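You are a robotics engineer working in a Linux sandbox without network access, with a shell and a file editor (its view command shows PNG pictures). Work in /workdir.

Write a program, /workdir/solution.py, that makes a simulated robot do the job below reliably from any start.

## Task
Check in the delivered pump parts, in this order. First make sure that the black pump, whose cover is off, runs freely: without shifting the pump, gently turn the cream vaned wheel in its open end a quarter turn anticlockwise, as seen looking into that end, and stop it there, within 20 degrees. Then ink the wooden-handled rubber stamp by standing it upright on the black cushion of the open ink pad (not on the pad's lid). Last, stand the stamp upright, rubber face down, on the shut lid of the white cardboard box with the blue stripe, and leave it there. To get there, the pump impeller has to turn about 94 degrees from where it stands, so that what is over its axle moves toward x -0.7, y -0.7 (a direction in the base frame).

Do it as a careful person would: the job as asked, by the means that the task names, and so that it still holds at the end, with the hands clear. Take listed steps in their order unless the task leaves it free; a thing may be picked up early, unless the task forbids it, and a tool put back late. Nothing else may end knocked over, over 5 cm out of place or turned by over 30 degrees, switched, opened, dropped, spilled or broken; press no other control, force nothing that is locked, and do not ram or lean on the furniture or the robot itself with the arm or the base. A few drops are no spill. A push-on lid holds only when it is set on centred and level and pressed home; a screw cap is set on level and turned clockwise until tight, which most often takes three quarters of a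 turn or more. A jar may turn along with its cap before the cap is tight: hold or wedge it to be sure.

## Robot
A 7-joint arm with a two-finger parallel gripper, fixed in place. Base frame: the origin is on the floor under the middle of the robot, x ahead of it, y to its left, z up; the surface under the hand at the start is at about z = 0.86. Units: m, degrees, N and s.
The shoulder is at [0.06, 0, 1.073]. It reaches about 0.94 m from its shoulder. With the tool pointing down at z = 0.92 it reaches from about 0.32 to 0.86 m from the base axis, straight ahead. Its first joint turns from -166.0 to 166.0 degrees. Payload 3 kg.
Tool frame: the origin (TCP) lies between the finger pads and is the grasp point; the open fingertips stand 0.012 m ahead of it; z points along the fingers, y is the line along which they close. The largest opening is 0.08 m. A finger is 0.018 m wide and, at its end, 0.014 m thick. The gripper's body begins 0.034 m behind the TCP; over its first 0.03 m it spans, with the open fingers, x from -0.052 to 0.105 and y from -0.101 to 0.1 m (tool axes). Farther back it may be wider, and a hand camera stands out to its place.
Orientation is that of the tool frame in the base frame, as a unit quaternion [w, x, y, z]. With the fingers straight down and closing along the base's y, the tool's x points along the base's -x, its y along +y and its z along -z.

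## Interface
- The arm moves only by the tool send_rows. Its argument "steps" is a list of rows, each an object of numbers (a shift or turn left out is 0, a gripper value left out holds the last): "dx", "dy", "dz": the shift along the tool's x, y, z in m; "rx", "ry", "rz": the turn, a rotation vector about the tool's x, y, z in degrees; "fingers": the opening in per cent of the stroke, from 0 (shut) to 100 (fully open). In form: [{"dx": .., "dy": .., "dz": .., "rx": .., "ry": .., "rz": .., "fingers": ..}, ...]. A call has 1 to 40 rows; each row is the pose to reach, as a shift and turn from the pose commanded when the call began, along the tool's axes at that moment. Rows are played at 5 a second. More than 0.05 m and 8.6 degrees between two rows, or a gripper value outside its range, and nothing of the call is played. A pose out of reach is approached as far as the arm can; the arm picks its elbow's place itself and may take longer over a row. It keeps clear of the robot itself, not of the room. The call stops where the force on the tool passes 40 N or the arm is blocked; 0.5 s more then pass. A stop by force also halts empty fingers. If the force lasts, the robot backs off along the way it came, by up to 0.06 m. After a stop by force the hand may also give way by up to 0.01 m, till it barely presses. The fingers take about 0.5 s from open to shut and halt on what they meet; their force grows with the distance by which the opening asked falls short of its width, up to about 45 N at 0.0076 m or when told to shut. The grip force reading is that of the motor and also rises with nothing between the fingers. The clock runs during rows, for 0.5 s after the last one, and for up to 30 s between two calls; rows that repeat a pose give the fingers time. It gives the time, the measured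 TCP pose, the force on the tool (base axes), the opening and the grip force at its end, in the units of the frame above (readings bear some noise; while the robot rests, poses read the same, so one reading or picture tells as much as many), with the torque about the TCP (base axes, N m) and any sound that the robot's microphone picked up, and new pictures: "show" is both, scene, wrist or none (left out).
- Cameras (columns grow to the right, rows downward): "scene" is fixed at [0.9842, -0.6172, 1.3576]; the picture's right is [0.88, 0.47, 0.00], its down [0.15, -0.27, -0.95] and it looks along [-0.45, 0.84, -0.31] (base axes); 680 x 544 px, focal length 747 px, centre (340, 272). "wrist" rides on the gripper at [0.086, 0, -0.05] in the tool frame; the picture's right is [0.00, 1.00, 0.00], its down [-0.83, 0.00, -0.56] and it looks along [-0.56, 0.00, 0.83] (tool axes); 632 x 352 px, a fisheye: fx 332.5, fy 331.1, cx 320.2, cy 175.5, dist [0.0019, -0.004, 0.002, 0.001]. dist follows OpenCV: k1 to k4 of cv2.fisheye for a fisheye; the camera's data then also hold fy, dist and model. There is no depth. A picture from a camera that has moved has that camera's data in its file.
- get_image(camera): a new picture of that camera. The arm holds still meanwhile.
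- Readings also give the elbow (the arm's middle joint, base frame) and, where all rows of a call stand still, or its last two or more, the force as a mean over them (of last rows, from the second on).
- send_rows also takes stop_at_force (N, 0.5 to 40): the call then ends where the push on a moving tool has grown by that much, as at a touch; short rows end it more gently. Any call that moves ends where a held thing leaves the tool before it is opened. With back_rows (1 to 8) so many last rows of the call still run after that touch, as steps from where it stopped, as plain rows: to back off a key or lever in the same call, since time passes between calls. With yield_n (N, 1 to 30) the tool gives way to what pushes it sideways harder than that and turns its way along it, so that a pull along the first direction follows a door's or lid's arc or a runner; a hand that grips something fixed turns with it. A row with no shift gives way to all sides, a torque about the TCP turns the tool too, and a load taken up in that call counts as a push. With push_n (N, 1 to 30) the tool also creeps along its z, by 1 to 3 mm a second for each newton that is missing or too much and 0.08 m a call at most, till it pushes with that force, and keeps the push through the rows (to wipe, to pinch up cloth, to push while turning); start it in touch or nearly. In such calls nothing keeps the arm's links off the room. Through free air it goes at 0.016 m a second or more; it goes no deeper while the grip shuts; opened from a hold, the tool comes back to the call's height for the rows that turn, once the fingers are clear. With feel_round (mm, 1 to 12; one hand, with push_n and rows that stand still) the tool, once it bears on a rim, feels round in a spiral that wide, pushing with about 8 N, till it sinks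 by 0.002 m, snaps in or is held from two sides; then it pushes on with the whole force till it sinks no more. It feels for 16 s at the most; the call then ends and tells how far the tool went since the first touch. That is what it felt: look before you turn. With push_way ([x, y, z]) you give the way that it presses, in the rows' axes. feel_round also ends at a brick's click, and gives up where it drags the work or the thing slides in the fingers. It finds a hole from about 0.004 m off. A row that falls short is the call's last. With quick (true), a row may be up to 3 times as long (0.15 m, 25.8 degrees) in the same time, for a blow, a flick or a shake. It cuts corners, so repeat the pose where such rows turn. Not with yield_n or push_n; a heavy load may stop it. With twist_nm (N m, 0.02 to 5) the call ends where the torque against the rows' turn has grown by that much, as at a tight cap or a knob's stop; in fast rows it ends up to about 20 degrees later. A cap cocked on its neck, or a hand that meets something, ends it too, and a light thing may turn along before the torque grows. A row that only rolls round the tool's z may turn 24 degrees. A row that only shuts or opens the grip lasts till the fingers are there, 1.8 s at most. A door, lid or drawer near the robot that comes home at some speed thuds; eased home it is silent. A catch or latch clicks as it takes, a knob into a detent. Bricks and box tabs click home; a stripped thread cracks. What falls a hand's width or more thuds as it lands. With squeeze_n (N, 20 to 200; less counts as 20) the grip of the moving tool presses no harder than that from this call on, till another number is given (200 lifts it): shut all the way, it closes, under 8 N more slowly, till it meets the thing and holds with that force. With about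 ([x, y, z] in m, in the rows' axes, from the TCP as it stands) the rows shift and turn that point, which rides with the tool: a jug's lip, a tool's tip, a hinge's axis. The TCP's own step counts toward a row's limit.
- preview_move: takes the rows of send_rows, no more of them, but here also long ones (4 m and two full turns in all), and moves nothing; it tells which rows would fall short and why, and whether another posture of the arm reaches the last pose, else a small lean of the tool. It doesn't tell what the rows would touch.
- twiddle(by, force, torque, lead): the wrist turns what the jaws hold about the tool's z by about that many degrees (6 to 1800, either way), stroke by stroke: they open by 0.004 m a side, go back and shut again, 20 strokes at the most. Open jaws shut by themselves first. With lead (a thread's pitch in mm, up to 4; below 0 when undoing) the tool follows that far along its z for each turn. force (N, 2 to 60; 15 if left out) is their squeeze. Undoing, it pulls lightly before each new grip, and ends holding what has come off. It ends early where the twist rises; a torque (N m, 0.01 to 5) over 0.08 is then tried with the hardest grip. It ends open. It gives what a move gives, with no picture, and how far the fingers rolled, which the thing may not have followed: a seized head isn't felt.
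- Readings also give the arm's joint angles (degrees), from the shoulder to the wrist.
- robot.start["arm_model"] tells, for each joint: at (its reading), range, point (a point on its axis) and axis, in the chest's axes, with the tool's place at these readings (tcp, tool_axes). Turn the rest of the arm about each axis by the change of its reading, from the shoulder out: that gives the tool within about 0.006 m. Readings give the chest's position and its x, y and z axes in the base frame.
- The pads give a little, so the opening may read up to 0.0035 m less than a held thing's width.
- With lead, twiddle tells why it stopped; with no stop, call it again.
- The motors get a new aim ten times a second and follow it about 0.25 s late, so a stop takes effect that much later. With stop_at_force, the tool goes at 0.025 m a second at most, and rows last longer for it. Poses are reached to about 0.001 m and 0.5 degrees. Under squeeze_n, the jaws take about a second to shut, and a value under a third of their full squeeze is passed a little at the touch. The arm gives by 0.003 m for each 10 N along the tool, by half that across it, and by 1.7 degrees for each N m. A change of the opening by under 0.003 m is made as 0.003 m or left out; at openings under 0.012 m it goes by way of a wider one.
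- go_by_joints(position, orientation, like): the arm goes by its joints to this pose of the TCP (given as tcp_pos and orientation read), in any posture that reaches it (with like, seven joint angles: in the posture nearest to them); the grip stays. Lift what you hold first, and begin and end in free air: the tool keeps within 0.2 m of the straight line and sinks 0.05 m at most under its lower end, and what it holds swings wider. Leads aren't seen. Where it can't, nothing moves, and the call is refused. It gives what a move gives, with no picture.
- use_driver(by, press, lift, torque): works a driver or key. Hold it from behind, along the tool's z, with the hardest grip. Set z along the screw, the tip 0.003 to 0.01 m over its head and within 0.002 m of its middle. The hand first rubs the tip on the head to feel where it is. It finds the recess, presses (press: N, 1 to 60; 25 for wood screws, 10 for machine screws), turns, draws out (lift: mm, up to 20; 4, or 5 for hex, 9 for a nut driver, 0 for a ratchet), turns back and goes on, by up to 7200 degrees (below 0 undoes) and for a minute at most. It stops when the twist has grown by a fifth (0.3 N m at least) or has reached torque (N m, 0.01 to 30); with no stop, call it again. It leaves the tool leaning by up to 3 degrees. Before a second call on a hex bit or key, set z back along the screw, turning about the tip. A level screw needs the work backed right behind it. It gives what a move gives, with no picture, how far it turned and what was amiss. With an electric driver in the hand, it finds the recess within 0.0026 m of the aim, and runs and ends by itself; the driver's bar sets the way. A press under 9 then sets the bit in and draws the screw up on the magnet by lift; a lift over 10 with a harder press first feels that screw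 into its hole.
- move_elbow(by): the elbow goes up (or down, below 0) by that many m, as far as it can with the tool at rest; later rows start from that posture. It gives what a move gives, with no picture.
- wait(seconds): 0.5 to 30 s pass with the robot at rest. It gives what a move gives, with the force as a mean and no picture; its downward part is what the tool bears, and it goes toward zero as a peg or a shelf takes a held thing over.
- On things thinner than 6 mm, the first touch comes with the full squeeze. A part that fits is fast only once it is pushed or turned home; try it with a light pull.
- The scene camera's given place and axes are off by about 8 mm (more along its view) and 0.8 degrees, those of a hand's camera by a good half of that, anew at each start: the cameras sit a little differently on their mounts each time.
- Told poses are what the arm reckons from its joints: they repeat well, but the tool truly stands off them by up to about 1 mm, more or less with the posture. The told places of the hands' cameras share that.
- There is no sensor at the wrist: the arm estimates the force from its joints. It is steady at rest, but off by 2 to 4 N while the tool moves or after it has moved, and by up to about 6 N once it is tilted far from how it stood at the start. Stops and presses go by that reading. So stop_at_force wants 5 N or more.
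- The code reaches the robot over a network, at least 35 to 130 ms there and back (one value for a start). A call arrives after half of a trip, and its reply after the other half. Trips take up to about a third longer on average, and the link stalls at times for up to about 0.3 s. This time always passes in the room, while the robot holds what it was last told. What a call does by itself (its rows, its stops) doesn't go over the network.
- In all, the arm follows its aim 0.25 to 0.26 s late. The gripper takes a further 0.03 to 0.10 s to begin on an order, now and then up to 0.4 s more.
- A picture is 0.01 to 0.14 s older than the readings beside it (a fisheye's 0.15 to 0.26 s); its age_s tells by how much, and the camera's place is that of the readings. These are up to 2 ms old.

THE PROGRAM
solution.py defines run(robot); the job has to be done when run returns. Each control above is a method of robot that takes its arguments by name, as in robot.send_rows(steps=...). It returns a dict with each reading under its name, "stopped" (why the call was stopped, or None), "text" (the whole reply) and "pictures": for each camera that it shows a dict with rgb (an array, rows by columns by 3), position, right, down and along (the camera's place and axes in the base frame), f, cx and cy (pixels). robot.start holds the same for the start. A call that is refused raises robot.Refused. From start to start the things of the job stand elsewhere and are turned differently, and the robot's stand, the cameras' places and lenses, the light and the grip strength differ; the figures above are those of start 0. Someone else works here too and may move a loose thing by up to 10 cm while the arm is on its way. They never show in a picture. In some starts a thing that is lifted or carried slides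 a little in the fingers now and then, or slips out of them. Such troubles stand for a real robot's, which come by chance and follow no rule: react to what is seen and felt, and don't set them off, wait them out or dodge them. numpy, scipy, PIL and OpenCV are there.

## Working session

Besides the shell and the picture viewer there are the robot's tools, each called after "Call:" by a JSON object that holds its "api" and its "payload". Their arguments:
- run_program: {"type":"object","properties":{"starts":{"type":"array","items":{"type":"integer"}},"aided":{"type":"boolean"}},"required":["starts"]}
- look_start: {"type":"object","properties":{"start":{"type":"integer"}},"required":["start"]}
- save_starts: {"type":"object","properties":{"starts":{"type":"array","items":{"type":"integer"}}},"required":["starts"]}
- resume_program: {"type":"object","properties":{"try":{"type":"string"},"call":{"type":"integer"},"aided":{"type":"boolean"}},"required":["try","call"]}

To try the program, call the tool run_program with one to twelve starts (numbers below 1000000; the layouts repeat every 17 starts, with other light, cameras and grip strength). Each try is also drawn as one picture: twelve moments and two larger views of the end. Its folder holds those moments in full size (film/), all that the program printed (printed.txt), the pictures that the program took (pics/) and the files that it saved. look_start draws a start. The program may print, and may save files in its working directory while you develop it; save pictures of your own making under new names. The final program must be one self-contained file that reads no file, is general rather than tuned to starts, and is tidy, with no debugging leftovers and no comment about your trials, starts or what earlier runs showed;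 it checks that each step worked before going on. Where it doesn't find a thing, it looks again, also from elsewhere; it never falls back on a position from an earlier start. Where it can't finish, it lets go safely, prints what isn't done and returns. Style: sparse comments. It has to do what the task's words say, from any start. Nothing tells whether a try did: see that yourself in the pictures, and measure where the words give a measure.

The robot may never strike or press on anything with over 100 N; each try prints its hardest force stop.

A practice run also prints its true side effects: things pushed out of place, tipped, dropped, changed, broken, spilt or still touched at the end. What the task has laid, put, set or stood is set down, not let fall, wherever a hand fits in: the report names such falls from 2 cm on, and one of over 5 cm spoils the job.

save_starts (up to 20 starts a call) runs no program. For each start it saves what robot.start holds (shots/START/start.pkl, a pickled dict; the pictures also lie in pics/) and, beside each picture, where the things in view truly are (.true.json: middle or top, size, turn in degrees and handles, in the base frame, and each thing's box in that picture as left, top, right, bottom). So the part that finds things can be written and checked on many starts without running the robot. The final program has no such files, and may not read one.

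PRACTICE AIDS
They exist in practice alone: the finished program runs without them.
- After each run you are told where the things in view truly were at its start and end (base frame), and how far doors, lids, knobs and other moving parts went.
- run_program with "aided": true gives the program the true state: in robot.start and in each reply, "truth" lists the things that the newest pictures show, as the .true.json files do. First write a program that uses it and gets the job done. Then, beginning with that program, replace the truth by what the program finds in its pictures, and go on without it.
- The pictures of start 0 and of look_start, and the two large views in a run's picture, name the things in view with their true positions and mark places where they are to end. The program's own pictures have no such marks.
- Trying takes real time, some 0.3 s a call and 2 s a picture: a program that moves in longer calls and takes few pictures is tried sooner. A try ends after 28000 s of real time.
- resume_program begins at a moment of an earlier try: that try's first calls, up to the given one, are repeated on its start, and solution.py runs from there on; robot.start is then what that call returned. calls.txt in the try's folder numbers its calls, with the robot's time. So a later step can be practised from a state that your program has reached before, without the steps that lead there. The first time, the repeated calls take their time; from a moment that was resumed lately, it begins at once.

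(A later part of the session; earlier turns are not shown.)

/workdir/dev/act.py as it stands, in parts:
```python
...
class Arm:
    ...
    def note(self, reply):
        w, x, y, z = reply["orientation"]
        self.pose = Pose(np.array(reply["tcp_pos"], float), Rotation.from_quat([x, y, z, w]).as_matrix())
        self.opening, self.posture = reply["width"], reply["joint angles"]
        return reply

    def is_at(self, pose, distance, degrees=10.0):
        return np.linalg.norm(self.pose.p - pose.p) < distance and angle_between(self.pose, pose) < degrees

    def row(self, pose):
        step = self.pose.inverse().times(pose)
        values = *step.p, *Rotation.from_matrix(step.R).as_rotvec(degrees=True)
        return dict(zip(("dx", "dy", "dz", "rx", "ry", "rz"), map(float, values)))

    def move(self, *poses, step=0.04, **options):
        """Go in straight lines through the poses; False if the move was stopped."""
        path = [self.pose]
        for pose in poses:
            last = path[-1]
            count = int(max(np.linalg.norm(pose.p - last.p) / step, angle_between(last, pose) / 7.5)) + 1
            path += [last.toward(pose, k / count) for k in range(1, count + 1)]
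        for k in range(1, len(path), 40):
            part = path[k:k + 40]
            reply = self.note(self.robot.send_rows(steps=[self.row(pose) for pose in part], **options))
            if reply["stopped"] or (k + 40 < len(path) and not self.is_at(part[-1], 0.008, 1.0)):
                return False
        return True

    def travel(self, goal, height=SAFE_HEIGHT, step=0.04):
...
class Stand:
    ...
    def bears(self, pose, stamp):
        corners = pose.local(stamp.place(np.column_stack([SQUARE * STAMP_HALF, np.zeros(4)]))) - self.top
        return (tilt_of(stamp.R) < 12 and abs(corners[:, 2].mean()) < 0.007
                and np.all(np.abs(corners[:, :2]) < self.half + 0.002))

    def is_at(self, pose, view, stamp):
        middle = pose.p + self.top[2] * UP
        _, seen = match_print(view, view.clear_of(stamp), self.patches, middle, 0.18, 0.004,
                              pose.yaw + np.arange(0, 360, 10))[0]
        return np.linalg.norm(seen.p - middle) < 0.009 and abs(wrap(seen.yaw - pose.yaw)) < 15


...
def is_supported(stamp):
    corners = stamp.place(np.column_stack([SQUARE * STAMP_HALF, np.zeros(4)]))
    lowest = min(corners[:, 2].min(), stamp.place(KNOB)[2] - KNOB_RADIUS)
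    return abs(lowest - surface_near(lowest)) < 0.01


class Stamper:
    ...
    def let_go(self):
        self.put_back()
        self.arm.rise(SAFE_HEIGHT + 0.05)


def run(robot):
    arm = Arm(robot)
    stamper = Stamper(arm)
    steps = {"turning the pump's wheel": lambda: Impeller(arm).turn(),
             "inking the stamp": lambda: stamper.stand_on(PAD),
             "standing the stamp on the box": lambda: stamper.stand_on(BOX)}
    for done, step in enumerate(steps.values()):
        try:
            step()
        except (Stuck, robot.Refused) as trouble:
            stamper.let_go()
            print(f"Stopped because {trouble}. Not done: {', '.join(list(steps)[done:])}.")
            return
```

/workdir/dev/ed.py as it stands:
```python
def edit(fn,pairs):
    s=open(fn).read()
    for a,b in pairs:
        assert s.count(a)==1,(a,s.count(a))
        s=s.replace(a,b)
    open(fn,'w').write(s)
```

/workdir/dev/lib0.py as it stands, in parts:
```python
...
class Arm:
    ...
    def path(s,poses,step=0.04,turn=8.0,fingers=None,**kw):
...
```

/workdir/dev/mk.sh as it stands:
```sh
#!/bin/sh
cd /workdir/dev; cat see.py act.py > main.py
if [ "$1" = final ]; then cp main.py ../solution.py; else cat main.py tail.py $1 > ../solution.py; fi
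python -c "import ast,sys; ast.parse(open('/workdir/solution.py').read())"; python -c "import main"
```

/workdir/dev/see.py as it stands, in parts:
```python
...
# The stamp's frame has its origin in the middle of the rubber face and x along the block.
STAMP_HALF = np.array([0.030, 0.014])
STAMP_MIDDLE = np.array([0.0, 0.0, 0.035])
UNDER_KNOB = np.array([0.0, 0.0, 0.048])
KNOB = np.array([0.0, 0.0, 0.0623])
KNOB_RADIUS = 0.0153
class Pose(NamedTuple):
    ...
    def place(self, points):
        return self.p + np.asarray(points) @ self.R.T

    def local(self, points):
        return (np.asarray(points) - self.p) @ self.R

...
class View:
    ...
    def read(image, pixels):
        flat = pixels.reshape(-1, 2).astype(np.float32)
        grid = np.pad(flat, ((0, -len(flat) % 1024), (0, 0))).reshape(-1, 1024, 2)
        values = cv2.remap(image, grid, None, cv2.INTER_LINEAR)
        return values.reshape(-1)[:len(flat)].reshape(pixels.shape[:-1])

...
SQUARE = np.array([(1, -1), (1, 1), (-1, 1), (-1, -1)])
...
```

Call:
{"api": "run_program", "payload": {"starts": [12,3], "aided": true}}

```text
start 12: the program ran to its end; ended at 488 s after 271 calls; force stops 0; side effects: none; picture: runs/020_start12/film.png
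truly, at the start (base frame, m): pump impeller middle [0.208, 0.584, 0.918], turned to -3.9 degrees (shut 0.0, open 360.0); rubber stamp middle [0.619, 0.338, 0.899], turned 35.0 degrees; ink pad top [0.562, 0.18, 0.874], turned 43.0 degrees; taper plug box lid middle [0.531, 0.523, 0.914], turned to -0.0 degrees (shut 0.0, open 150.0); small wing nut middle [0.199, 0.541, 0.945], turned 45.0 degrees; small wing nut middle [0.245, 0.587, 0.954], turned 45.0 degrees; small wing nut middle [0.206, 0.548, 0.881], turned 45.0 degrees; water pump middle [0.151, 0.641, 0.912], turned 45.0 degrees; small wing nut middle [0.251, 0.593, 0.89], turned 45.0 degrees
truly, at the end (base frame, m): pump impeller middle [0.208, 0.584, 0.918], turned to -3.9 degrees (shut 0.0, open 360.0); rubber stamp middle [0.531, 0.523, 0.954], turned -160.0 degrees; ink pad top [0.562, 0.18, 0.874], turned 43.0 degrees; taper plug box lid middle [0.531, 0.523, 0.914], turned to -0.0 degrees (shut 0.0, open 150.0); cap screw box lid middle [0.479, 0.601, 0.915], turned to -0.0 degrees (shut 0.0, open 150.0); taper plug box middle [0.529, 0.521, 0.887], turned -46.0 degrees; lock washer box lid middle [0.427, 0.567, 0.903], turned to -0.0 degrees (shut 0.0, open 150.0); cap screw box middle [0.477, 0.6, 0.887], turned -48.0 degrees; lock washer box middle [0.429, 0.569, 0.881], turned -55.0 degrees; clamp arm middle [0.669, 0.567, 0.894], turned to -0.0 degrees (shut 0.0, open 90.0); rusty cup brush middle [0.534, 0.674, 0.898], turned -155.0 degrees; stripping disc middle [0.601, 0.641, 0.905], turned -46.0 degrees; clamp lever middle [0.664, 0.565, 0.869], turned to -0.0 degrees (shut 0.0, open 40.0); old file handle middle [0.653, 0.618, 0.878], turned -44.0 degrees; toggle clamp middle [0.71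, 0.596, 0.882], turned -55.0 degrees; small wing nut middle [0.245, 0.587, 0.954], turned 45.0 degrees
truly, parts that move: pump impeller turns from 0 (shut) to 360 (open) degrees: -3.9 at the start, -3.9 to -3.9 on the way, -3.9 at the end; taper plug box lid turns from 0 (shut) to 150 (open) degrees: -0 at the start, -0 to -0 on the way, -0 at the end; lock washer box lid turns from 0 (shut) to 150 (open) degrees: -0 at the start, -0 to -0 on the way, -0 at the end; cap screw box lid turns from 0 (shut) to 150 (open) degrees: -0 at the start, -0 to -0 on the way, -0 at the end; clamp arm turns from 0 (shut) to 90 (open) degrees: -0 at the start, -0 to -0 on the way, -0 at the end; clamp lever turns from 0 (shut) to 40 (open) degrees: -0 at the start, -0 to -0 on the way, -0 at the end; button slides from 0 (shut) to 2 (open) mm: -0 at the start, -0 to -0 on the way, -0 at the end
Trying again: the stamp is not in the fingers.
The stamp stands on the ink pad.
Trying again: the stamp is not in the fingers.
Trying again: something is in the way of the hand.
Trying again: something is in the way of the hand.
Trying again: something is in the way of the hand.
Trying again: something is in the way of the hand.
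Trying again: something is in the way of the hand.
The stamp stands on the box.

start 3: the program ran to its end; ended at 295 s after 166 calls; force stops 0; side effects: none; picture: runs/020_start3/film.png
truly, at the start (base frame, m): pump impeller middle [0.208, 0.584, 0.918], turned to -3.9 degrees (shut 0.0, open 360.0); rubber stamp middle [0.564, 0.313, 0.899], turned 11.0 degrees; ink pad top [0.566, 0.097, 0.874], turned 56.0 degrees; taper plug box lid middle [0.531, 0.522, 0.914], turned to -0.0 degrees (shut 0.0, open 150.0); small wing nut middle [0.245, 0.587, 0.954], turned 45.0 degrees; small wing nut middle [0.2, 0.541, 0.945], turned 45.0 degrees; lock washer box lid middle [0.427, 0.567, 0.903], turned to -0.0 degrees (shut 0.0, open 150.0); small wing nut middle [0.251, 0.593, 0.89], turned 45.0 degrees; lock washer box middle [0.429, 0.569, 0.881], turned -55.0 degrees; cap screw box lid middle [0.479, 0.601, 0.915], turned to -0.0 degrees (shut 0.0, open 150.0); small wing nut middle [0.206, 0.548, 0.881], turned 45.0 degrees; taper plug box middle [0.529, 0.521, 0.887], turned -46.0 degrees; cap screw box middle [0.477, 0.599, 0.887], turned -48.0 degrees; water pump middle [0.151, 0.641, 0.912], turned 45.0 degrees; rusty cup brush middle [0.534, 0.673, 0.898], turned -155.0 degrees; screw bag middle [0.448, 0.755, 0.871], turned -45.0 degrees
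truly, at the end (base frame, m): pump impeller middle [0.208, 0.584, 0.918], turned to -3.9 degrees (shut 0.0, open 360.0); rubber stamp middle [0.542, 0.527, 0.954], turned 20.0 degrees; ink pad top [0.564, 0.091, 0.874], turned 59.0 degrees; taper plug box lid middle [0.531, 0.522, 0.914], turned to -0.0 degrees (shut 0.0, open 150.0); cap screw box lid middle [0.479, 0.601, 0.915], turned to -0.0 degrees (shut 0.0, open 150.0); taper plug box middle [0.529, 0.521, 0.887], turned -46.0 degrees; lock washer box lid middle [0.427, 0.567, 0.903], turned to -0.0 degrees (shut 0.0, open 150.0); cap screw box middle [0.477, 0.599, 0.887], turned -48.0 degrees; lock washer box middle [0.429, 0.569, 0.881], turned -55.0 degrees; clamp arm middle [0.669, 0.566, 0.894], turned to -0.0 degrees (shut 0.0, open 90.0); rusty cup brush middle [0.534, 0.673, 0.898], turned -155.0 degrees; stripping disc middle [0.602, 0.64, 0.905], turned -46.0 degrees; clamp lever middle [0.664, 0.565, 0.869], turned to -0.0 degrees (shut 0.0, open 40.0); old file handle middle [0.653, 0.618, 0.878], turned -44.0 degrees; small wing nut middle [0.245, 0.587, 0.954], turned 45.0 degrees; toggle clamp middle [0.71, 0.596, 0.882], turned -56.0 degrees
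truly, parts that move: pump impeller turns from 0 (shut) to 360 (open) degrees: -3.9 at the start, -3.9 to -3.9 on the way, -3.9 at the end; taper plug box lid turns from 0 (shut) to 150 (open) degrees: -0 at the start, -0 to -0 on the way, -0 at the end; lock washer box lid turns from 0 (shut) to 150 (open) degrees: -0 at the start, -0 to -0 on the way, -0 at the end; cap screw box lid turns from 0 (shut) to 150 (open) degrees: -0 at the start, -0 to -0 on the way, -0 at the end; clamp arm turns from 0 (shut) to 90 (open) degrees: -0 at the start, -0 to -0 on the way, -0 at the end; clamp lever turns from 0 (shut) to 40 (open) degrees: -0 at the start, -0 to -0 on the way, -0 at the end; button slides from 0 (shut) to 2 (open) mm: -0 at the start, -0 to -0 on the way, -0 at the end; parts scale tare button slides from 0 (shut) to 2 (open) mm: -0 at the start, -0 to -0 on the way, -0 at the end
Trying again: the stamp is not in the fingers.
The stamp stands on the ink pad.
Trying again: the stamp is not in the fingers.
The stamp stands on the box.
```

```bash
cd /workdir/dev && python - <<'E'
from ed import edit
edit('act.py',[
('''        for k in range(1, len(path), 40):
            part = path[k:k + 40]
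            reply = self.note(self.robot.send_rows(steps=[self.row(pose) for pose in part], **options))
            if reply["stopped"] or (k + 40 < len(path) and not self.is_at(part[-1], 0.008, 1.0)):
                return False
        return True
''','''        now, later = path[1:41], path[41:]
        if self.note(self.robot.send_rows(steps=[self.row(pose) for pose in now], **options))["stopped"]:
            return False
        return not later or (self.is_at(now[-1], 0.02) and self.move(*later, step=step, **options))
'''),
('''    corners = stamp.place(np.column_stack([SQUARE * STAMP_HALF, np.zeros(4)]))
    lowest = min(corners[:, 2].min(), stamp.place(KNOB)[2] - KNOB_RADIUS)
''','''    lowest = min(stamp.place(FOOTPRINT)[:, 2].min(), stamp.place(KNOB)[2] - KNOB_RADIUS)
'''),
('''pose.local(stamp.place(np.column_stack([SQUARE * STAMP_HALF, np.zeros(4)]))) - self.top''','''pose.local(stamp.place(FOOTPRINT)) - self.top'''),
('''            stamper.let_go()
            print(f"Stopped because {trouble}. Not done: {', '.join(list(steps)[done:])}.")
''','''            print(f"Stopped because {trouble}. Not done: {', '.join(list(steps)[done:])}.")
            stamper.let_go()
'''),
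])
edit('see.py',[
('''STAMP_HALF = np.array([0.030, 0.014])
''','''FOOTPRINT = np.array([(x, y, 0.0) for x in (-0.030, 0.030) for y in (-0.014, 0.014)])
'''),
])
E
./mk.sh final; cd ..; awk 'length>120{print FILENAME": "FNR": "length}' solution.py; python - <<'E'
import ast,re
s=open('/workdir/solution.py').read()
t=ast.parse(s)
names=[]
for n in ast.walk(t):
    if isinstance(n,(ast.FunctionDef,ast.ClassDef)): names.append(n.name)
    if isinstance(n,(ast.Import,ast.ImportFrom)): names+= [a.asname or a.name for a in n.names]
for n in t.body:
    if isinstance(n,ast.Assign):
        for x in ast.walk(n.targets[0]):
            if isinstance(x,ast.Name): names.append(x.id)
print([n for n in names if len(re.findall(r'\b'+n+r'\b',s))<2])
E
python -m pyflakes solution.py 2>&1 | head; wc solution.py; grep -n -B3 "^# -----" solution.py | head -50
```

```text
['run']
python3.13: No module named pyflakes
 1060  5498 48437 solution.py
102-    return (radius > REACH[0]) & (radius < REACH[1])
103-
104-
105:# ---------------------------------------------------------------- pictures
--
255-    return True
256-
257-
258:# ---------------------------------------------------------------- the impeller
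--
323-    return phases[score.argmax()] if score.max() > 0.07 else None
324-
325-
326:# ---------------------------------------------------------------- the ink pad and the box
--
444-    return (pad for pad in pads if cushion_contrast(view, pad, stamp) > 0.2)
445-
446-
447:# ---------------------------------------------------------------- the stamp
--
557-    return score - 0.06 * has_fallen(stamp)
558-
559-
560:# ---------------------------------------------------------------- the arm
--
692-        raise Stuck(f"the {name} is nowhere to be seen")
693-
694-
695:# ---------------------------------------------------------------- turning the impeller
--
788-        print(f"The wheel runs freely and has turned by {self.turned:.0f} degrees.")
789-
790-
791:# ---------------------------------------------------------------- handling the stamp
```

Call:
{"api": "run_program", "payload": {"starts": [40,41,42,43,44,45]}}

```text
start 40: the program ran to its end; ended at 185 s after 120 calls; force stops 0; side effects: none; picture: runs/021_start40/film.png
truly, at the start (base frame, m): pump impeller middle [0.208, 0.584, 0.918], turned to -3.9 degrees (shut 0.0, open 360.0); rubber stamp middle [0.566, 0.349, 0.899], turned 71.0 degrees; ink pad top [0.474, 0.275, 0.874], turned -164.0 degrees; taper plug box lid middle [0.531, 0.522, 0.914], turned to -0.0 degrees (shut 0.0, open 150.0); small wing nut middle [0.2, 0.541, 0.945], turned 45.0 degrees; small wing nut middle [0.245, 0.587, 0.954], turned 45.0 degrees; small wing nut middle [0.206, 0.548, 0.881], turned 45.0 degrees; small wing nut middle [0.251, 0.593, 0.89], turned 45.0 degrees; lock washer box lid middle [0.427, 0.567, 0.903], turned to -0.0 degrees (shut 0.0, open 150.0); water pump middle [0.151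, 0.641, 0.912], turned 45.0 degrees; lock washer box middle [0.429, 0.569, 0.881], turned -55.0 degrees; cap screw box lid middle [0.479, 0.601, 0.915], turned to -0.0 degrees (shut 0.0, open 150.0); cap screw box middle [0.477, 0.599, 0.887], turned -48.0 degrees; ink pad middle [0.484, 0.241, 0.868], turned -164.0 degrees; taper plug box middle [0.529, 0.521, 0.887], turned -46.0 degrees
truly, at the end (base frame, m): pump impeller middle [0.208, 0.584, 0.918], turned to 92.3 degrees (shut 0.0, open 360.0); rubber stamp middle [0.53, 0.52, 0.954], turned -46.0 degrees; ink pad top [0.474, 0.275, 0.874], turned -164.0 degrees; taper plug box lid middle [0.531, 0.522, 0.914], turned to -0.0 degrees (shut 0.0, open 150.0); cap screw box lid middle [0.479, 0.601, 0.915], turned to -0.0 degrees (shut 0.0, open 150.0); taper plug box middle [0.529, 0.521, 0.887], turned -46.0 degrees; lock washer box lid middle [0.427, 0.567, 0.903], turned to -0.0 degrees (shut 0.0, open 150.0); cap screw box middle [0.477, 0.599, 0.887], turned -48.0 degrees; lock washer box middle [0.429, 0.569, 0.881], turned -55.0 degrees; clamp arm middle [0.669, 0.566, 0.894], turned to -0.0 degrees (shut 0.0, open 90.0); rusty cup brush middle [0.534, 0.673, 0.898], turned -155.0 degrees; stripping disc middle [0.602, 0.64, 0.905], turned -46.0 degrees; clamp lever middle [0.664, 0.565, 0.869], turned to -0.0 degrees (shut 0.0, open 40.0); old file handle middle [0.653, 0.618, 0.878], turned -44.0 degrees; small wing nut middle [0.245, 0.587, 0.954], turned 45.0 degrees; toggle clamp middle [0.71, 0.596, 0.882], turned -56.0 degrees
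truly, parts that move: pump impeller turns from 0 (shut) to 360 (open) degrees: -3.9 at the start, -3.9 to 92.3 on the way, 92.3 at the end; taper plug box lid turns from 0 (shut) to 150 (open) degrees: -0 at the start, -0 to -0 on the way, -0 at the end; lock washer box lid turns from 0 (shut) to 150 (open) degrees: -0 at the start, -0 to -0 on the way, -0 at the end; cap screw box lid turns from 0 (shut) to 150 (open) degrees: -0 at the start, -0 to -0 on the way, -0 at the end; clamp arm turns from 0 (shut) to 90 (open) degrees: -0 at the start, -0 to -0 on the way, -0 at the end; clamp lever turns from 0 (shut) to 40 (open) degrees: -0 at the start, -0 to -0 on the way, -0 at the end; button slides from 0 (shut) to 2 (open) mm: -0 at the start, -0 to -0 on the way, -0 at the end
The wheel runs freely and has turned by 96 degrees.
The stamp stands on the ink pad.
The stamp stands on the box.

start 41: the program ran to its end; ended at 190 s after 120 calls; force stops 0; side effects: none; picture: runs/021_start41/film.png
truly, at the start (base frame, m): pump impeller middle [0.173, 0.62, 0.918], turned to -3.9 degrees (shut 0.0, open 360.0); rubber stamp middle [0.52, 0.333, 0.899], turned -180.0 degrees; ink pad top [0.368, 0.288, 0.874], turned -115.0 degrees; taper plug box lid middle [0.495, 0.558, 0.914], turned to -0.0 degrees (shut 0.0, open 150.0); small wing nut middle [0.164, 0.577, 0.945], turned 45.0 degrees; small wing nut middle [0.209, 0.622, 0.954], turned 45.0 degrees; small wing nut middle [0.17, 0.583, 0.881], turned 45.0 degrees; small wing nut middle [0.216, 0.628, 0.89], turned 45.0 degrees; water pump middle [0.116, 0.676, 0.912], turned 45.0 degrees; ink pad middle [0.401, 0.273, 0.868], turned -115.0 degrees; lock washer box lid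 middle [0.392, 0.603, 0.903], turned to -0.0 degrees (shut 0.0, open 150.0); lock washer box middle [0.394, 0.604, 0.881], turned -55.0 degrees; cap screw box lid middle [0.443, 0.636, 0.915], turned to -0.0 degrees (shut 0.0, open 150.0); cap screw box middle [0.442, 0.635, 0.887], turned -48.0 degrees; taper plug box middle [0.494, 0.556, 0.887], turned -46.0 degrees
truly, at the end (base frame, m): pump impeller middle [0.173, 0.62, 0.918], turned to 92.7 degrees (shut 0.0, open 360.0); rubber stamp middle [0.497, 0.556, 0.954], turned -46.0 degrees; ink pad top [0.368, 0.288, 0.874], turned -115.0 degrees; taper plug box lid middle [0.495, 0.558, 0.914], turned to -0.0 degrees (shut 0.0, open 150.0); cap screw box lid middle [0.443, 0.636, 0.915], turned to -0.0 degrees (shut 0.0, open 150.0); taper plug box middle [0.494, 0.556, 0.887], turned -46.0 degrees; lock washer box lid middle [0.392, 0.603, 0.903], turned to -0.0 degrees (shut 0.0, open 150.0); cap screw box middle [0.442, 0.635, 0.887], turned -48.0 degrees; lock washer box middle [0.394, 0.604, 0.881], turned -55.0 degrees; clamp arm middle [0.633, 0.602, 0.894], turned to -0.0 degrees (shut 0.0, open 90.0); rusty cup brush middle [0.498, 0.709, 0.898], turned -155.0 degrees; stripping disc middle [0.566, 0.676, 0.905], turned -46.0 degrees; clamp lever middle [0.628, 0.601, 0.869], turned to -0.0 degrees (shut 0.0, open 40.0); old file handle middle [0.618, 0.653, 0.878], turned -44.0 degrees; toggle clamp middle [0.675, 0.631, 0.882], turned -55.0 degrees; small wing nut middle [0.209, 0.622, 0.954], turned 45.0 degrees
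truly, parts that move: pump impeller turns from 0 (shut) to 360 (open) degrees: -3.9 at the start, -3.9 to 92.7 on the way, 92.7 at the end; taper plug box lid turns from 0 (shut) to 150 (open) degrees: -0 at the start, -0 to -0 on the way, -0 at the end; lock washer box lid turns from 0 (shut) to 150 (open) degrees: -0 at the start, -0 to -0 on the way, -0 at the end; cap screw box lid turns from 0 (shut) to 150 (open) degrees: -0 at the start, -0 to -0 on the way, -0 at the end; clamp arm turns from 0 (shut) to 90 (open) degrees: -0 at the start, -0 to -0 on the way, -0 at the end; clamp lever turns from 0 (shut) to 40 (open) degrees: -0 at the start, -0 to -0 on the way, -0 at the end; button slides from 0 (shut) to 2 (open) mm: -0 at the start, -0 to -0 on the way, -0 at the end
The wheel runs freely and has turned by 95 degrees.
The stamp stands on the ink pad.
The stamp stands on the box.

start 42: the program ran to its end; ended at 189 s after 120 calls; force stops 0; side effects: none; picture: runs/021_start42/film.png
truly, at the start (base frame, m): pump impeller middle [0.208, 0.584, 0.918], turned to -3.9 degrees (shut 0.0, open 360.0); rubber stamp middle [0.524, 0.4, 0.899], turned 120.0 degrees; ink pad top [0.443, 0.193, 0.874], turned 54.0 degrees; taper plug box lid middle [0.531, 0.523, 0.914], turned to -0.0 degrees (shut 0.0, open 150.0); small wing nut middle [0.245, 0.587, 0.954], turned 45.0 degrees; small wing nut middle [0.199, 0.541, 0.945], turned 45.0 degrees; small wing nut middle [0.251, 0.593, 0.89], turned 45.0 degrees; small wing nut middle [0.206, 0.548, 0.881], turned 45.0 degrees; water pump middle [0.151, 0.641, 0.912], turned 45.0 degrees; lock washer box lid middle [0.427, 0.567, 0.903], turned to -0.0 degrees (shut 0.0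, open 150.0); lock washer box middle [0.429, 0.569, 0.881], turned -55.0 degrees; cap screw box lid middle [0.479, 0.601, 0.915], turned to -0.0 degrees (shut 0.0, open 150.0); cap screw box middle [0.477, 0.6, 0.887], turned -48.0 degrees; taper plug box middle [0.529, 0.521, 0.887], turned -46.0 degrees; screw bag middle [0.448, 0.755, 0.871], turned -45.0 degrees; rusty cup brush middle [0.534, 0.674, 0.898], turned -155.0 degrees
truly, at the end (base frame, m): pump impeller middle [0.208, 0.584, 0.918], turned to 92.2 degrees (shut 0.0, open 360.0); rubber stamp middle [0.531, 0.521, 0.954], turned 134.0 degrees; ink pad top [0.443, 0.193, 0.874], turned 54.0 degrees; taper plug box lid middle [0.531, 0.523, 0.914], turned to -0.0 degrees (shut 0.0, open 150.0); cap screw box lid middle [0.479, 0.601, 0.915], turned to -0.0 degrees (shut 0.0, open 150.0); taper plug box middle [0.529, 0.521, 0.887], turned -46.0 degrees; lock washer box lid middle [0.427, 0.567, 0.903], turned to -0.0 degrees (shut 0.0, open 150.0); cap screw box middle [0.477, 0.6, 0.887], turned -48.0 degrees; lock washer box middle [0.429, 0.569, 0.881], turned -55.0 degrees; clamp arm middle [0.669, 0.567, 0.894], turned to -0.0 degrees (shut 0.0, open 90.0); rusty cup brush middle [0.534, 0.674, 0.898], turned -155.0 degrees; stripping disc middle [0.601, 0.641, 0.905], turned -46.0 degrees; clamp lever middle [0.664, 0.565, 0.869], turned to -0.0 degrees (shut 0.0, open 40.0); old file handle middle [0.653, 0.618, 0.878], turned -44.0 degrees; small wing nut middle [0.245, 0.587, 0.954], turned 45.0 degrees; toggle clamp middle [0.71, 0.596, 0.882], turned -55.0 degrees
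truly, parts that move: pump impeller turns from 0 (shut) to 360 (open) degrees: -3.9 at the start, -3.9 to 92.2 on the way, 92.2 at the end; taper plug box lid turns from 0 (shut) to 150 (open) degrees: -0 at the start, -0 to -0 on the way, -0 at the end; lock washer box lid turns from 0 (shut) to 150 (open) degrees: -0 at the start, -0 to -0 on the way, -0 at the end; cap screw box lid turns from 0 (shut) to 150 (open) degrees: -0 at the start, -0 to -0 on the way, -0 at the end; clamp arm turns from 0 (shut) to 90 (open) degrees: -0 at the start, -0 to -0 on the way, -0 at the end; clamp lever turns from 0 (shut) to 40 (open) degrees: -0 at the start, -0 to -0 on the way, -0 at the end; button slides from 0 (shut) to 2 (open) mm: -0 at the start, -0 to -0 on the way, -0 at the end
The wheel runs freely and has turned by 96 degrees.
The stamp stands on the ink pad.
The stamp stands on the box.

start 43: the program ran to its end; ended at 211 s after 131 calls; force stops 0; side effects: none; picture: runs/021_start43/film.png
truly, at the start (base frame, m): pump impeller middle [0.208, 0.584, 0.918], turned to -3.9 degrees (shut 0.0, open 360.0); rubber stamp middle [0.478, 0.406, 0.899], turned 157.0 degrees; ink pad top [0.517, 0.174, 0.874], turned -109.0 degrees; taper plug box lid middle [0.531, 0.522, 0.914], turned to -0.0 degrees (shut 0.0, open 150.0); small wing nut middle [0.245, 0.587, 0.954], turned 45.0 degrees; small wing nut middle [0.2, 0.541, 0.945], turned 45.0 degrees; small wing nut middle [0.251, 0.593, 0.89], turned 45.0 degrees; small wing nut middle [0.206, 0.548, 0.881], turned 45.0 degrees; lock washer box lid middle [0.427, 0.567, 0.903], turned to -0.0 degrees (shut 0.0, open 150.0); water pump middle [0.151, 0.641, 0.912], turned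 45.0 degrees; lock washer box middle [0.429, 0.569, 0.881], turned -55.0 degrees; cap screw box lid middle [0.479, 0.601, 0.915], turned to -0.0 degrees (shut 0.0, open 150.0); cap screw box middle [0.477, 0.599, 0.887], turned -48.0 degrees; taper plug box middle [0.529, 0.521, 0.887], turned -46.0 degrees; screw bag middle [0.448, 0.755, 0.871], turned -45.0 degrees; rusty cup brush middle [0.534, 0.673, 0.898], turned -155.0 degrees
truly, at the end (base frame, m): pump impeller middle [0.208, 0.584, 0.918], turned to 89.5 degrees (shut 0.0, open 360.0); rubber stamp middle [0.531, 0.522, 0.954], turned 134.0 degrees; ink pad top [0.517, 0.174, 0.874], turned -109.0 degrees; taper plug box lid middle [0.531, 0.522, 0.914], turned to -0.0 degrees (shut 0.0, open 150.0); cap screw box lid middle [0.479, 0.601, 0.915], turned to -0.0 degrees (shut 0.0, open 150.0); taper plug box middle [0.529, 0.521, 0.887], turned -46.0 degrees; lock washer box lid middle [0.427, 0.567, 0.903], turned to -0.0 degrees (shut 0.0, open 150.0); cap screw box middle [0.477, 0.599, 0.887], turned -48.0 degrees; lock washer box middle [0.429, 0.569, 0.881], turned -55.0 degrees; clamp arm middle [0.669, 0.566, 0.894], turned to -0.0 degrees (shut 0.0, open 90.0); rusty cup brush middle [0.534, 0.673, 0.898], turned -155.0 degrees; stripping disc middle [0.602, 0.64, 0.905], turned -46.0 degrees; clamp lever middle [0.664, 0.565, 0.869], turned to -0.0 degrees (shut 0.0, open 40.0); old file handle middle [0.653, 0.618, 0.878], turned -44.0 degrees; toggle clamp middle [0.71, 0.596, 0.882], turned -56.0 degrees; small wing nut middle [0.245, 0.587, 0.954], turned 45.0 degrees
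truly, parts that move: pump impeller turns from 0 (shut) to 360 (open) degrees: -3.9 at the start, -3.9 to 89.8 on the way, 89.5 at the end; taper plug box lid turns from 0 (shut) to 150 (open) degrees: -0 at the start, -0 to -0 on the way, -0 at the end; lock washer box lid turns from 0 (shut) to 150 (open) degrees: -0 at the start, -0 to -0 on the way, -0 at the end; cap screw box lid turns from 0 (shut) to 150 (open) degrees: -0 at the start, -0 to -0 on the way, -0 at the end; clamp arm turns from 0 (shut) to 90 (open) degrees: -0 at the start, -0 to -0 on the way, -0 at the end; clamp lever turns from 0 (shut) to 40 (open) degrees: -0 at the start, -0 to -0 on the way, -0 at the end; button slides from 0 (shut) to 2 (open) mm: -0 at the start, -0 to -0 on the way, -0 at the end
The wheel runs freely and has turned by 94 degrees.
The stamp stands on the ink pad.
The stamp stands on the box.

start 44: the program ran to its end; ended at 187 s after 120 calls; force stops 0; side effects: none; picture: runs/021_start44/film.png
truly, at the start (base frame, m): pump impeller middle [0.208, 0.513, 0.918], turned to -3.9 degrees (shut 0.0, open 360.0); rubber stamp middle [0.51, 0.276, 0.899], turned 73.0 degrees; ink pad top [0.442, 0.13, 0.874], turned -113.0 degrees; taper plug box lid middle [0.531, 0.452, 0.914], turned to -0.0 degrees (shut 0.0, open 150.0); small wing nut middle [0.2, 0.471, 0.945], turned 45.0 degrees; small wing nut middle [0.245, 0.516, 0.954], turned 45.0 degrees; water pump middle [0.151, 0.57, 0.912], turned 45.0 degrees; small wing nut middle [0.206, 0.477, 0.881], turned 45.0 degrees; small wing nut middle [0.251, 0.522, 0.89], turned 45.0 degrees; lock washer box lid middle [0.427, 0.497, 0.903], turned to -0.0 degrees (shut 0.0, open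 150.0); lock washer box middle [0.429, 0.498, 0.881], turned -55.0 degrees
truly, at the end (base frame, m): pump impeller middle [0.208, 0.513, 0.918], turned to 92.1 degrees (shut 0.0, open 360.0); rubber stamp middle [0.529, 0.449, 0.954], turned 134.0 degrees; ink pad top [0.442, 0.13, 0.874], turned -113.0 degrees; taper plug box lid middle [0.531, 0.452, 0.914], turned to -0.0 degrees (shut 0.0, open 150.0); cap screw box lid middle [0.479, 0.53, 0.915], turned to -0.0 degrees (shut 0.0, open 150.0); taper plug box middle [0.529, 0.45, 0.887], turned -46.0 degrees; lock washer box lid middle [0.427, 0.497, 0.903], turned to -0.0 degrees (shut 0.0, open 150.0); cap screw box middle [0.477, 0.529, 0.887], turned -48.0 degrees; lock washer box middle [0.429, 0.498, 0.881], turned -55.0 degrees; clamp arm middle [0.669, 0.496, 0.894], turned to -0.0 degrees (shut 0.0, open 90.0); rusty cup brush middle [0.534, 0.603, 0.898], turned -155.0 degrees; stripping disc middle [0.602, 0.57, 0.905], turned -46.0 degrees; clamp lever middle [0.664, 0.494, 0.869], turned to -0.0 degrees (shut 0.0, open 40.0); old file handle middle [0.653, 0.547, 0.878], turned -44.0 degrees; small wing nut middle [0.245, 0.516, 0.954], turned 45.0 degrees; toggle clamp middle [0.71, 0.525, 0.882], turned -56.0 degrees
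truly, parts that move: pump impeller turns from 0 (shut) to 360 (open) degrees: -3.9 at the start, -3.9 to 92.1 on the way, 92.1 at the end; taper plug box lid turns from 0 (shut) to 150 (open) degrees: -0 at the start, -0 to -0 on the way, -0 at the end; lock washer box lid turns from 0 (shut) to 150 (open) degrees: -0 at the start, -0 to -0 on the way, -0 at the end; cap screw box lid turns from 0 (shut) to 150 (open) degrees: -0 at the start, -0 to -0 on the way, -0 at the end; clamp arm turns from 0 (shut) to 90 (open) degrees: -0 at the start, -0 to -0 on the way, -0 at the end; clamp lever turns from 0 (shut) to 40 (open) degrees: -0 at the start, -0 to -0 on the way, -0 at the end; button slides from 0 (shut) to 2 (open) mm: -0 at the start, -0 to -0 on the way, -0 at the end
The wheel runs freely and has turned by 94 degrees.
The stamp stands on the ink pad.
The stamp stands on the box.

start 45: the program ran to its end; ended at 182 s after 120 calls; force stops 0; side effects: none; picture: runs/021_start45/film.png
truly, at the start (base frame, m): pump impeller middle [0.137, 0.584, 0.918], turned to -3.9 degrees (shut 0.0, open 360.0); rubber stamp middle [0.576, 0.323, 0.899], turned 141.0 degrees; ink pad top [0.345, 0.291, 0.874], turned 71.0 degrees; taper plug box lid middle [0.46, 0.523, 0.914], turned to -0.0 degrees (shut 0.0, open 150.0); ink pad middle [0.311, 0.303, 0.868], turned 71.0 degrees; pump head middle [0.628, 0.247, 0.886], turned -45.0 degrees; taper plug box middle [0.458, 0.521, 0.887], turned -46.0 degrees; button middle [0.782, 0.146, 0.884], slid to -0.0 (shut 0.0, open 0.002); wood moisture meter middle [0.795, 0.159, 0.872], turned -45.0 degrees; lock washer box lid middle [0.356, 0.567, 0.903], turned to -0.0 degrees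 (shut 0.0, open 150.0); cap screw box lid middle [0.408, 0.601, 0.915], turned to -0.0 degrees (shut 0.0, open 150.0); lock washer box middle [0.358, 0.569, 0.881], turned -55.0 degrees; clamp arm middle [0.598, 0.567, 0.894], turned to -0.0 degrees (shut 0.0, open 90.0); clamp lever middle [0.593, 0.565, 0.869], turned to -0.0 degrees (shut 0.0, open 40.0); cap screw box middle [0.406, 0.6, 0.887], turned -48.0 degrees
truly, at the end (base frame, m): pump impeller middle [0.137, 0.584, 0.918], turned to 91.2 degrees (shut 0.0, open 360.0); rubber stamp middle [0.46, 0.524, 0.954], turned 134.0 degrees; ink pad top [0.345, 0.291, 0.874], turned 71.0 degrees; taper plug box lid middle [0.46, 0.523, 0.914], turned to -0.0 degrees (shut 0.0, open 150.0); cap screw box lid middle [0.408, 0.601, 0.915], turned to -0.0 degrees (shut 0.0, open 150.0); taper plug box middle [0.458, 0.521, 0.887], turned -46.0 degrees; lock washer box lid middle [0.356, 0.567, 0.903], turned to -0.0 degrees (shut 0.0, open 150.0); cap screw box middle [0.406, 0.6, 0.887], turned -48.0 degrees; lock washer box middle [0.358, 0.569, 0.881], turned -55.0 degrees; clamp arm middle [0.598, 0.567, 0.894], turned to -0.0 degrees (shut 0.0, open 90.0); rusty cup brush middle [0.463, 0.673, 0.898], turned -155.0 degrees; stripping disc middle [0.531, 0.641, 0.905], turned -46.0 degrees; clamp lever middle [0.593, 0.565, 0.869], turned to -0.0 degrees (shut 0.0, open 40.0); old file handle middle [0.582, 0.618, 0.878], turned -44.0 degrees; toggle clamp middle [0.639, 0.596, 0.882], turned -55.0 degrees; small wing nut middle [0.174, 0.587, 0.954], turned 45.0 degrees
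truly, parts that move: pump impeller turns from 0 (shut) to 360 (open) degrees: -3.9 at the start, -3.9 to 91.2 on the way, 91.2 at the end; taper plug box lid turns from 0 (shut) to 150 (open) degrees: -0 at the start, -0 to -0 on the way, -0 at the end; button slides from 0 (shut) to 2 (open) mm: -0 at the start, -0 to -0 on the way, -0 at the end; lock washer box lid turns from 0 (shut) to 150 (open) degrees: -0 at the start, -0 to -0 on the way, -0 at the end; cap screw box lid turns from 0 (shut) to 150 (open) degrees: -0 at the start, -0 to -0 on the way, -0 at the end; clamp arm turns from 0 (shut) to 90 (open) degrees: -0 at the start, -0 to -0 on the way, -0 at the end; clamp lever turns from 0 (shut) to 40 (open) degrees: -0 at the start, -0 to -0 on the way, -0 at the end
The wheel runs freely and has turned by 95 degrees.
The stamp stands on the ink pad.
The stamp stands on the box.
```

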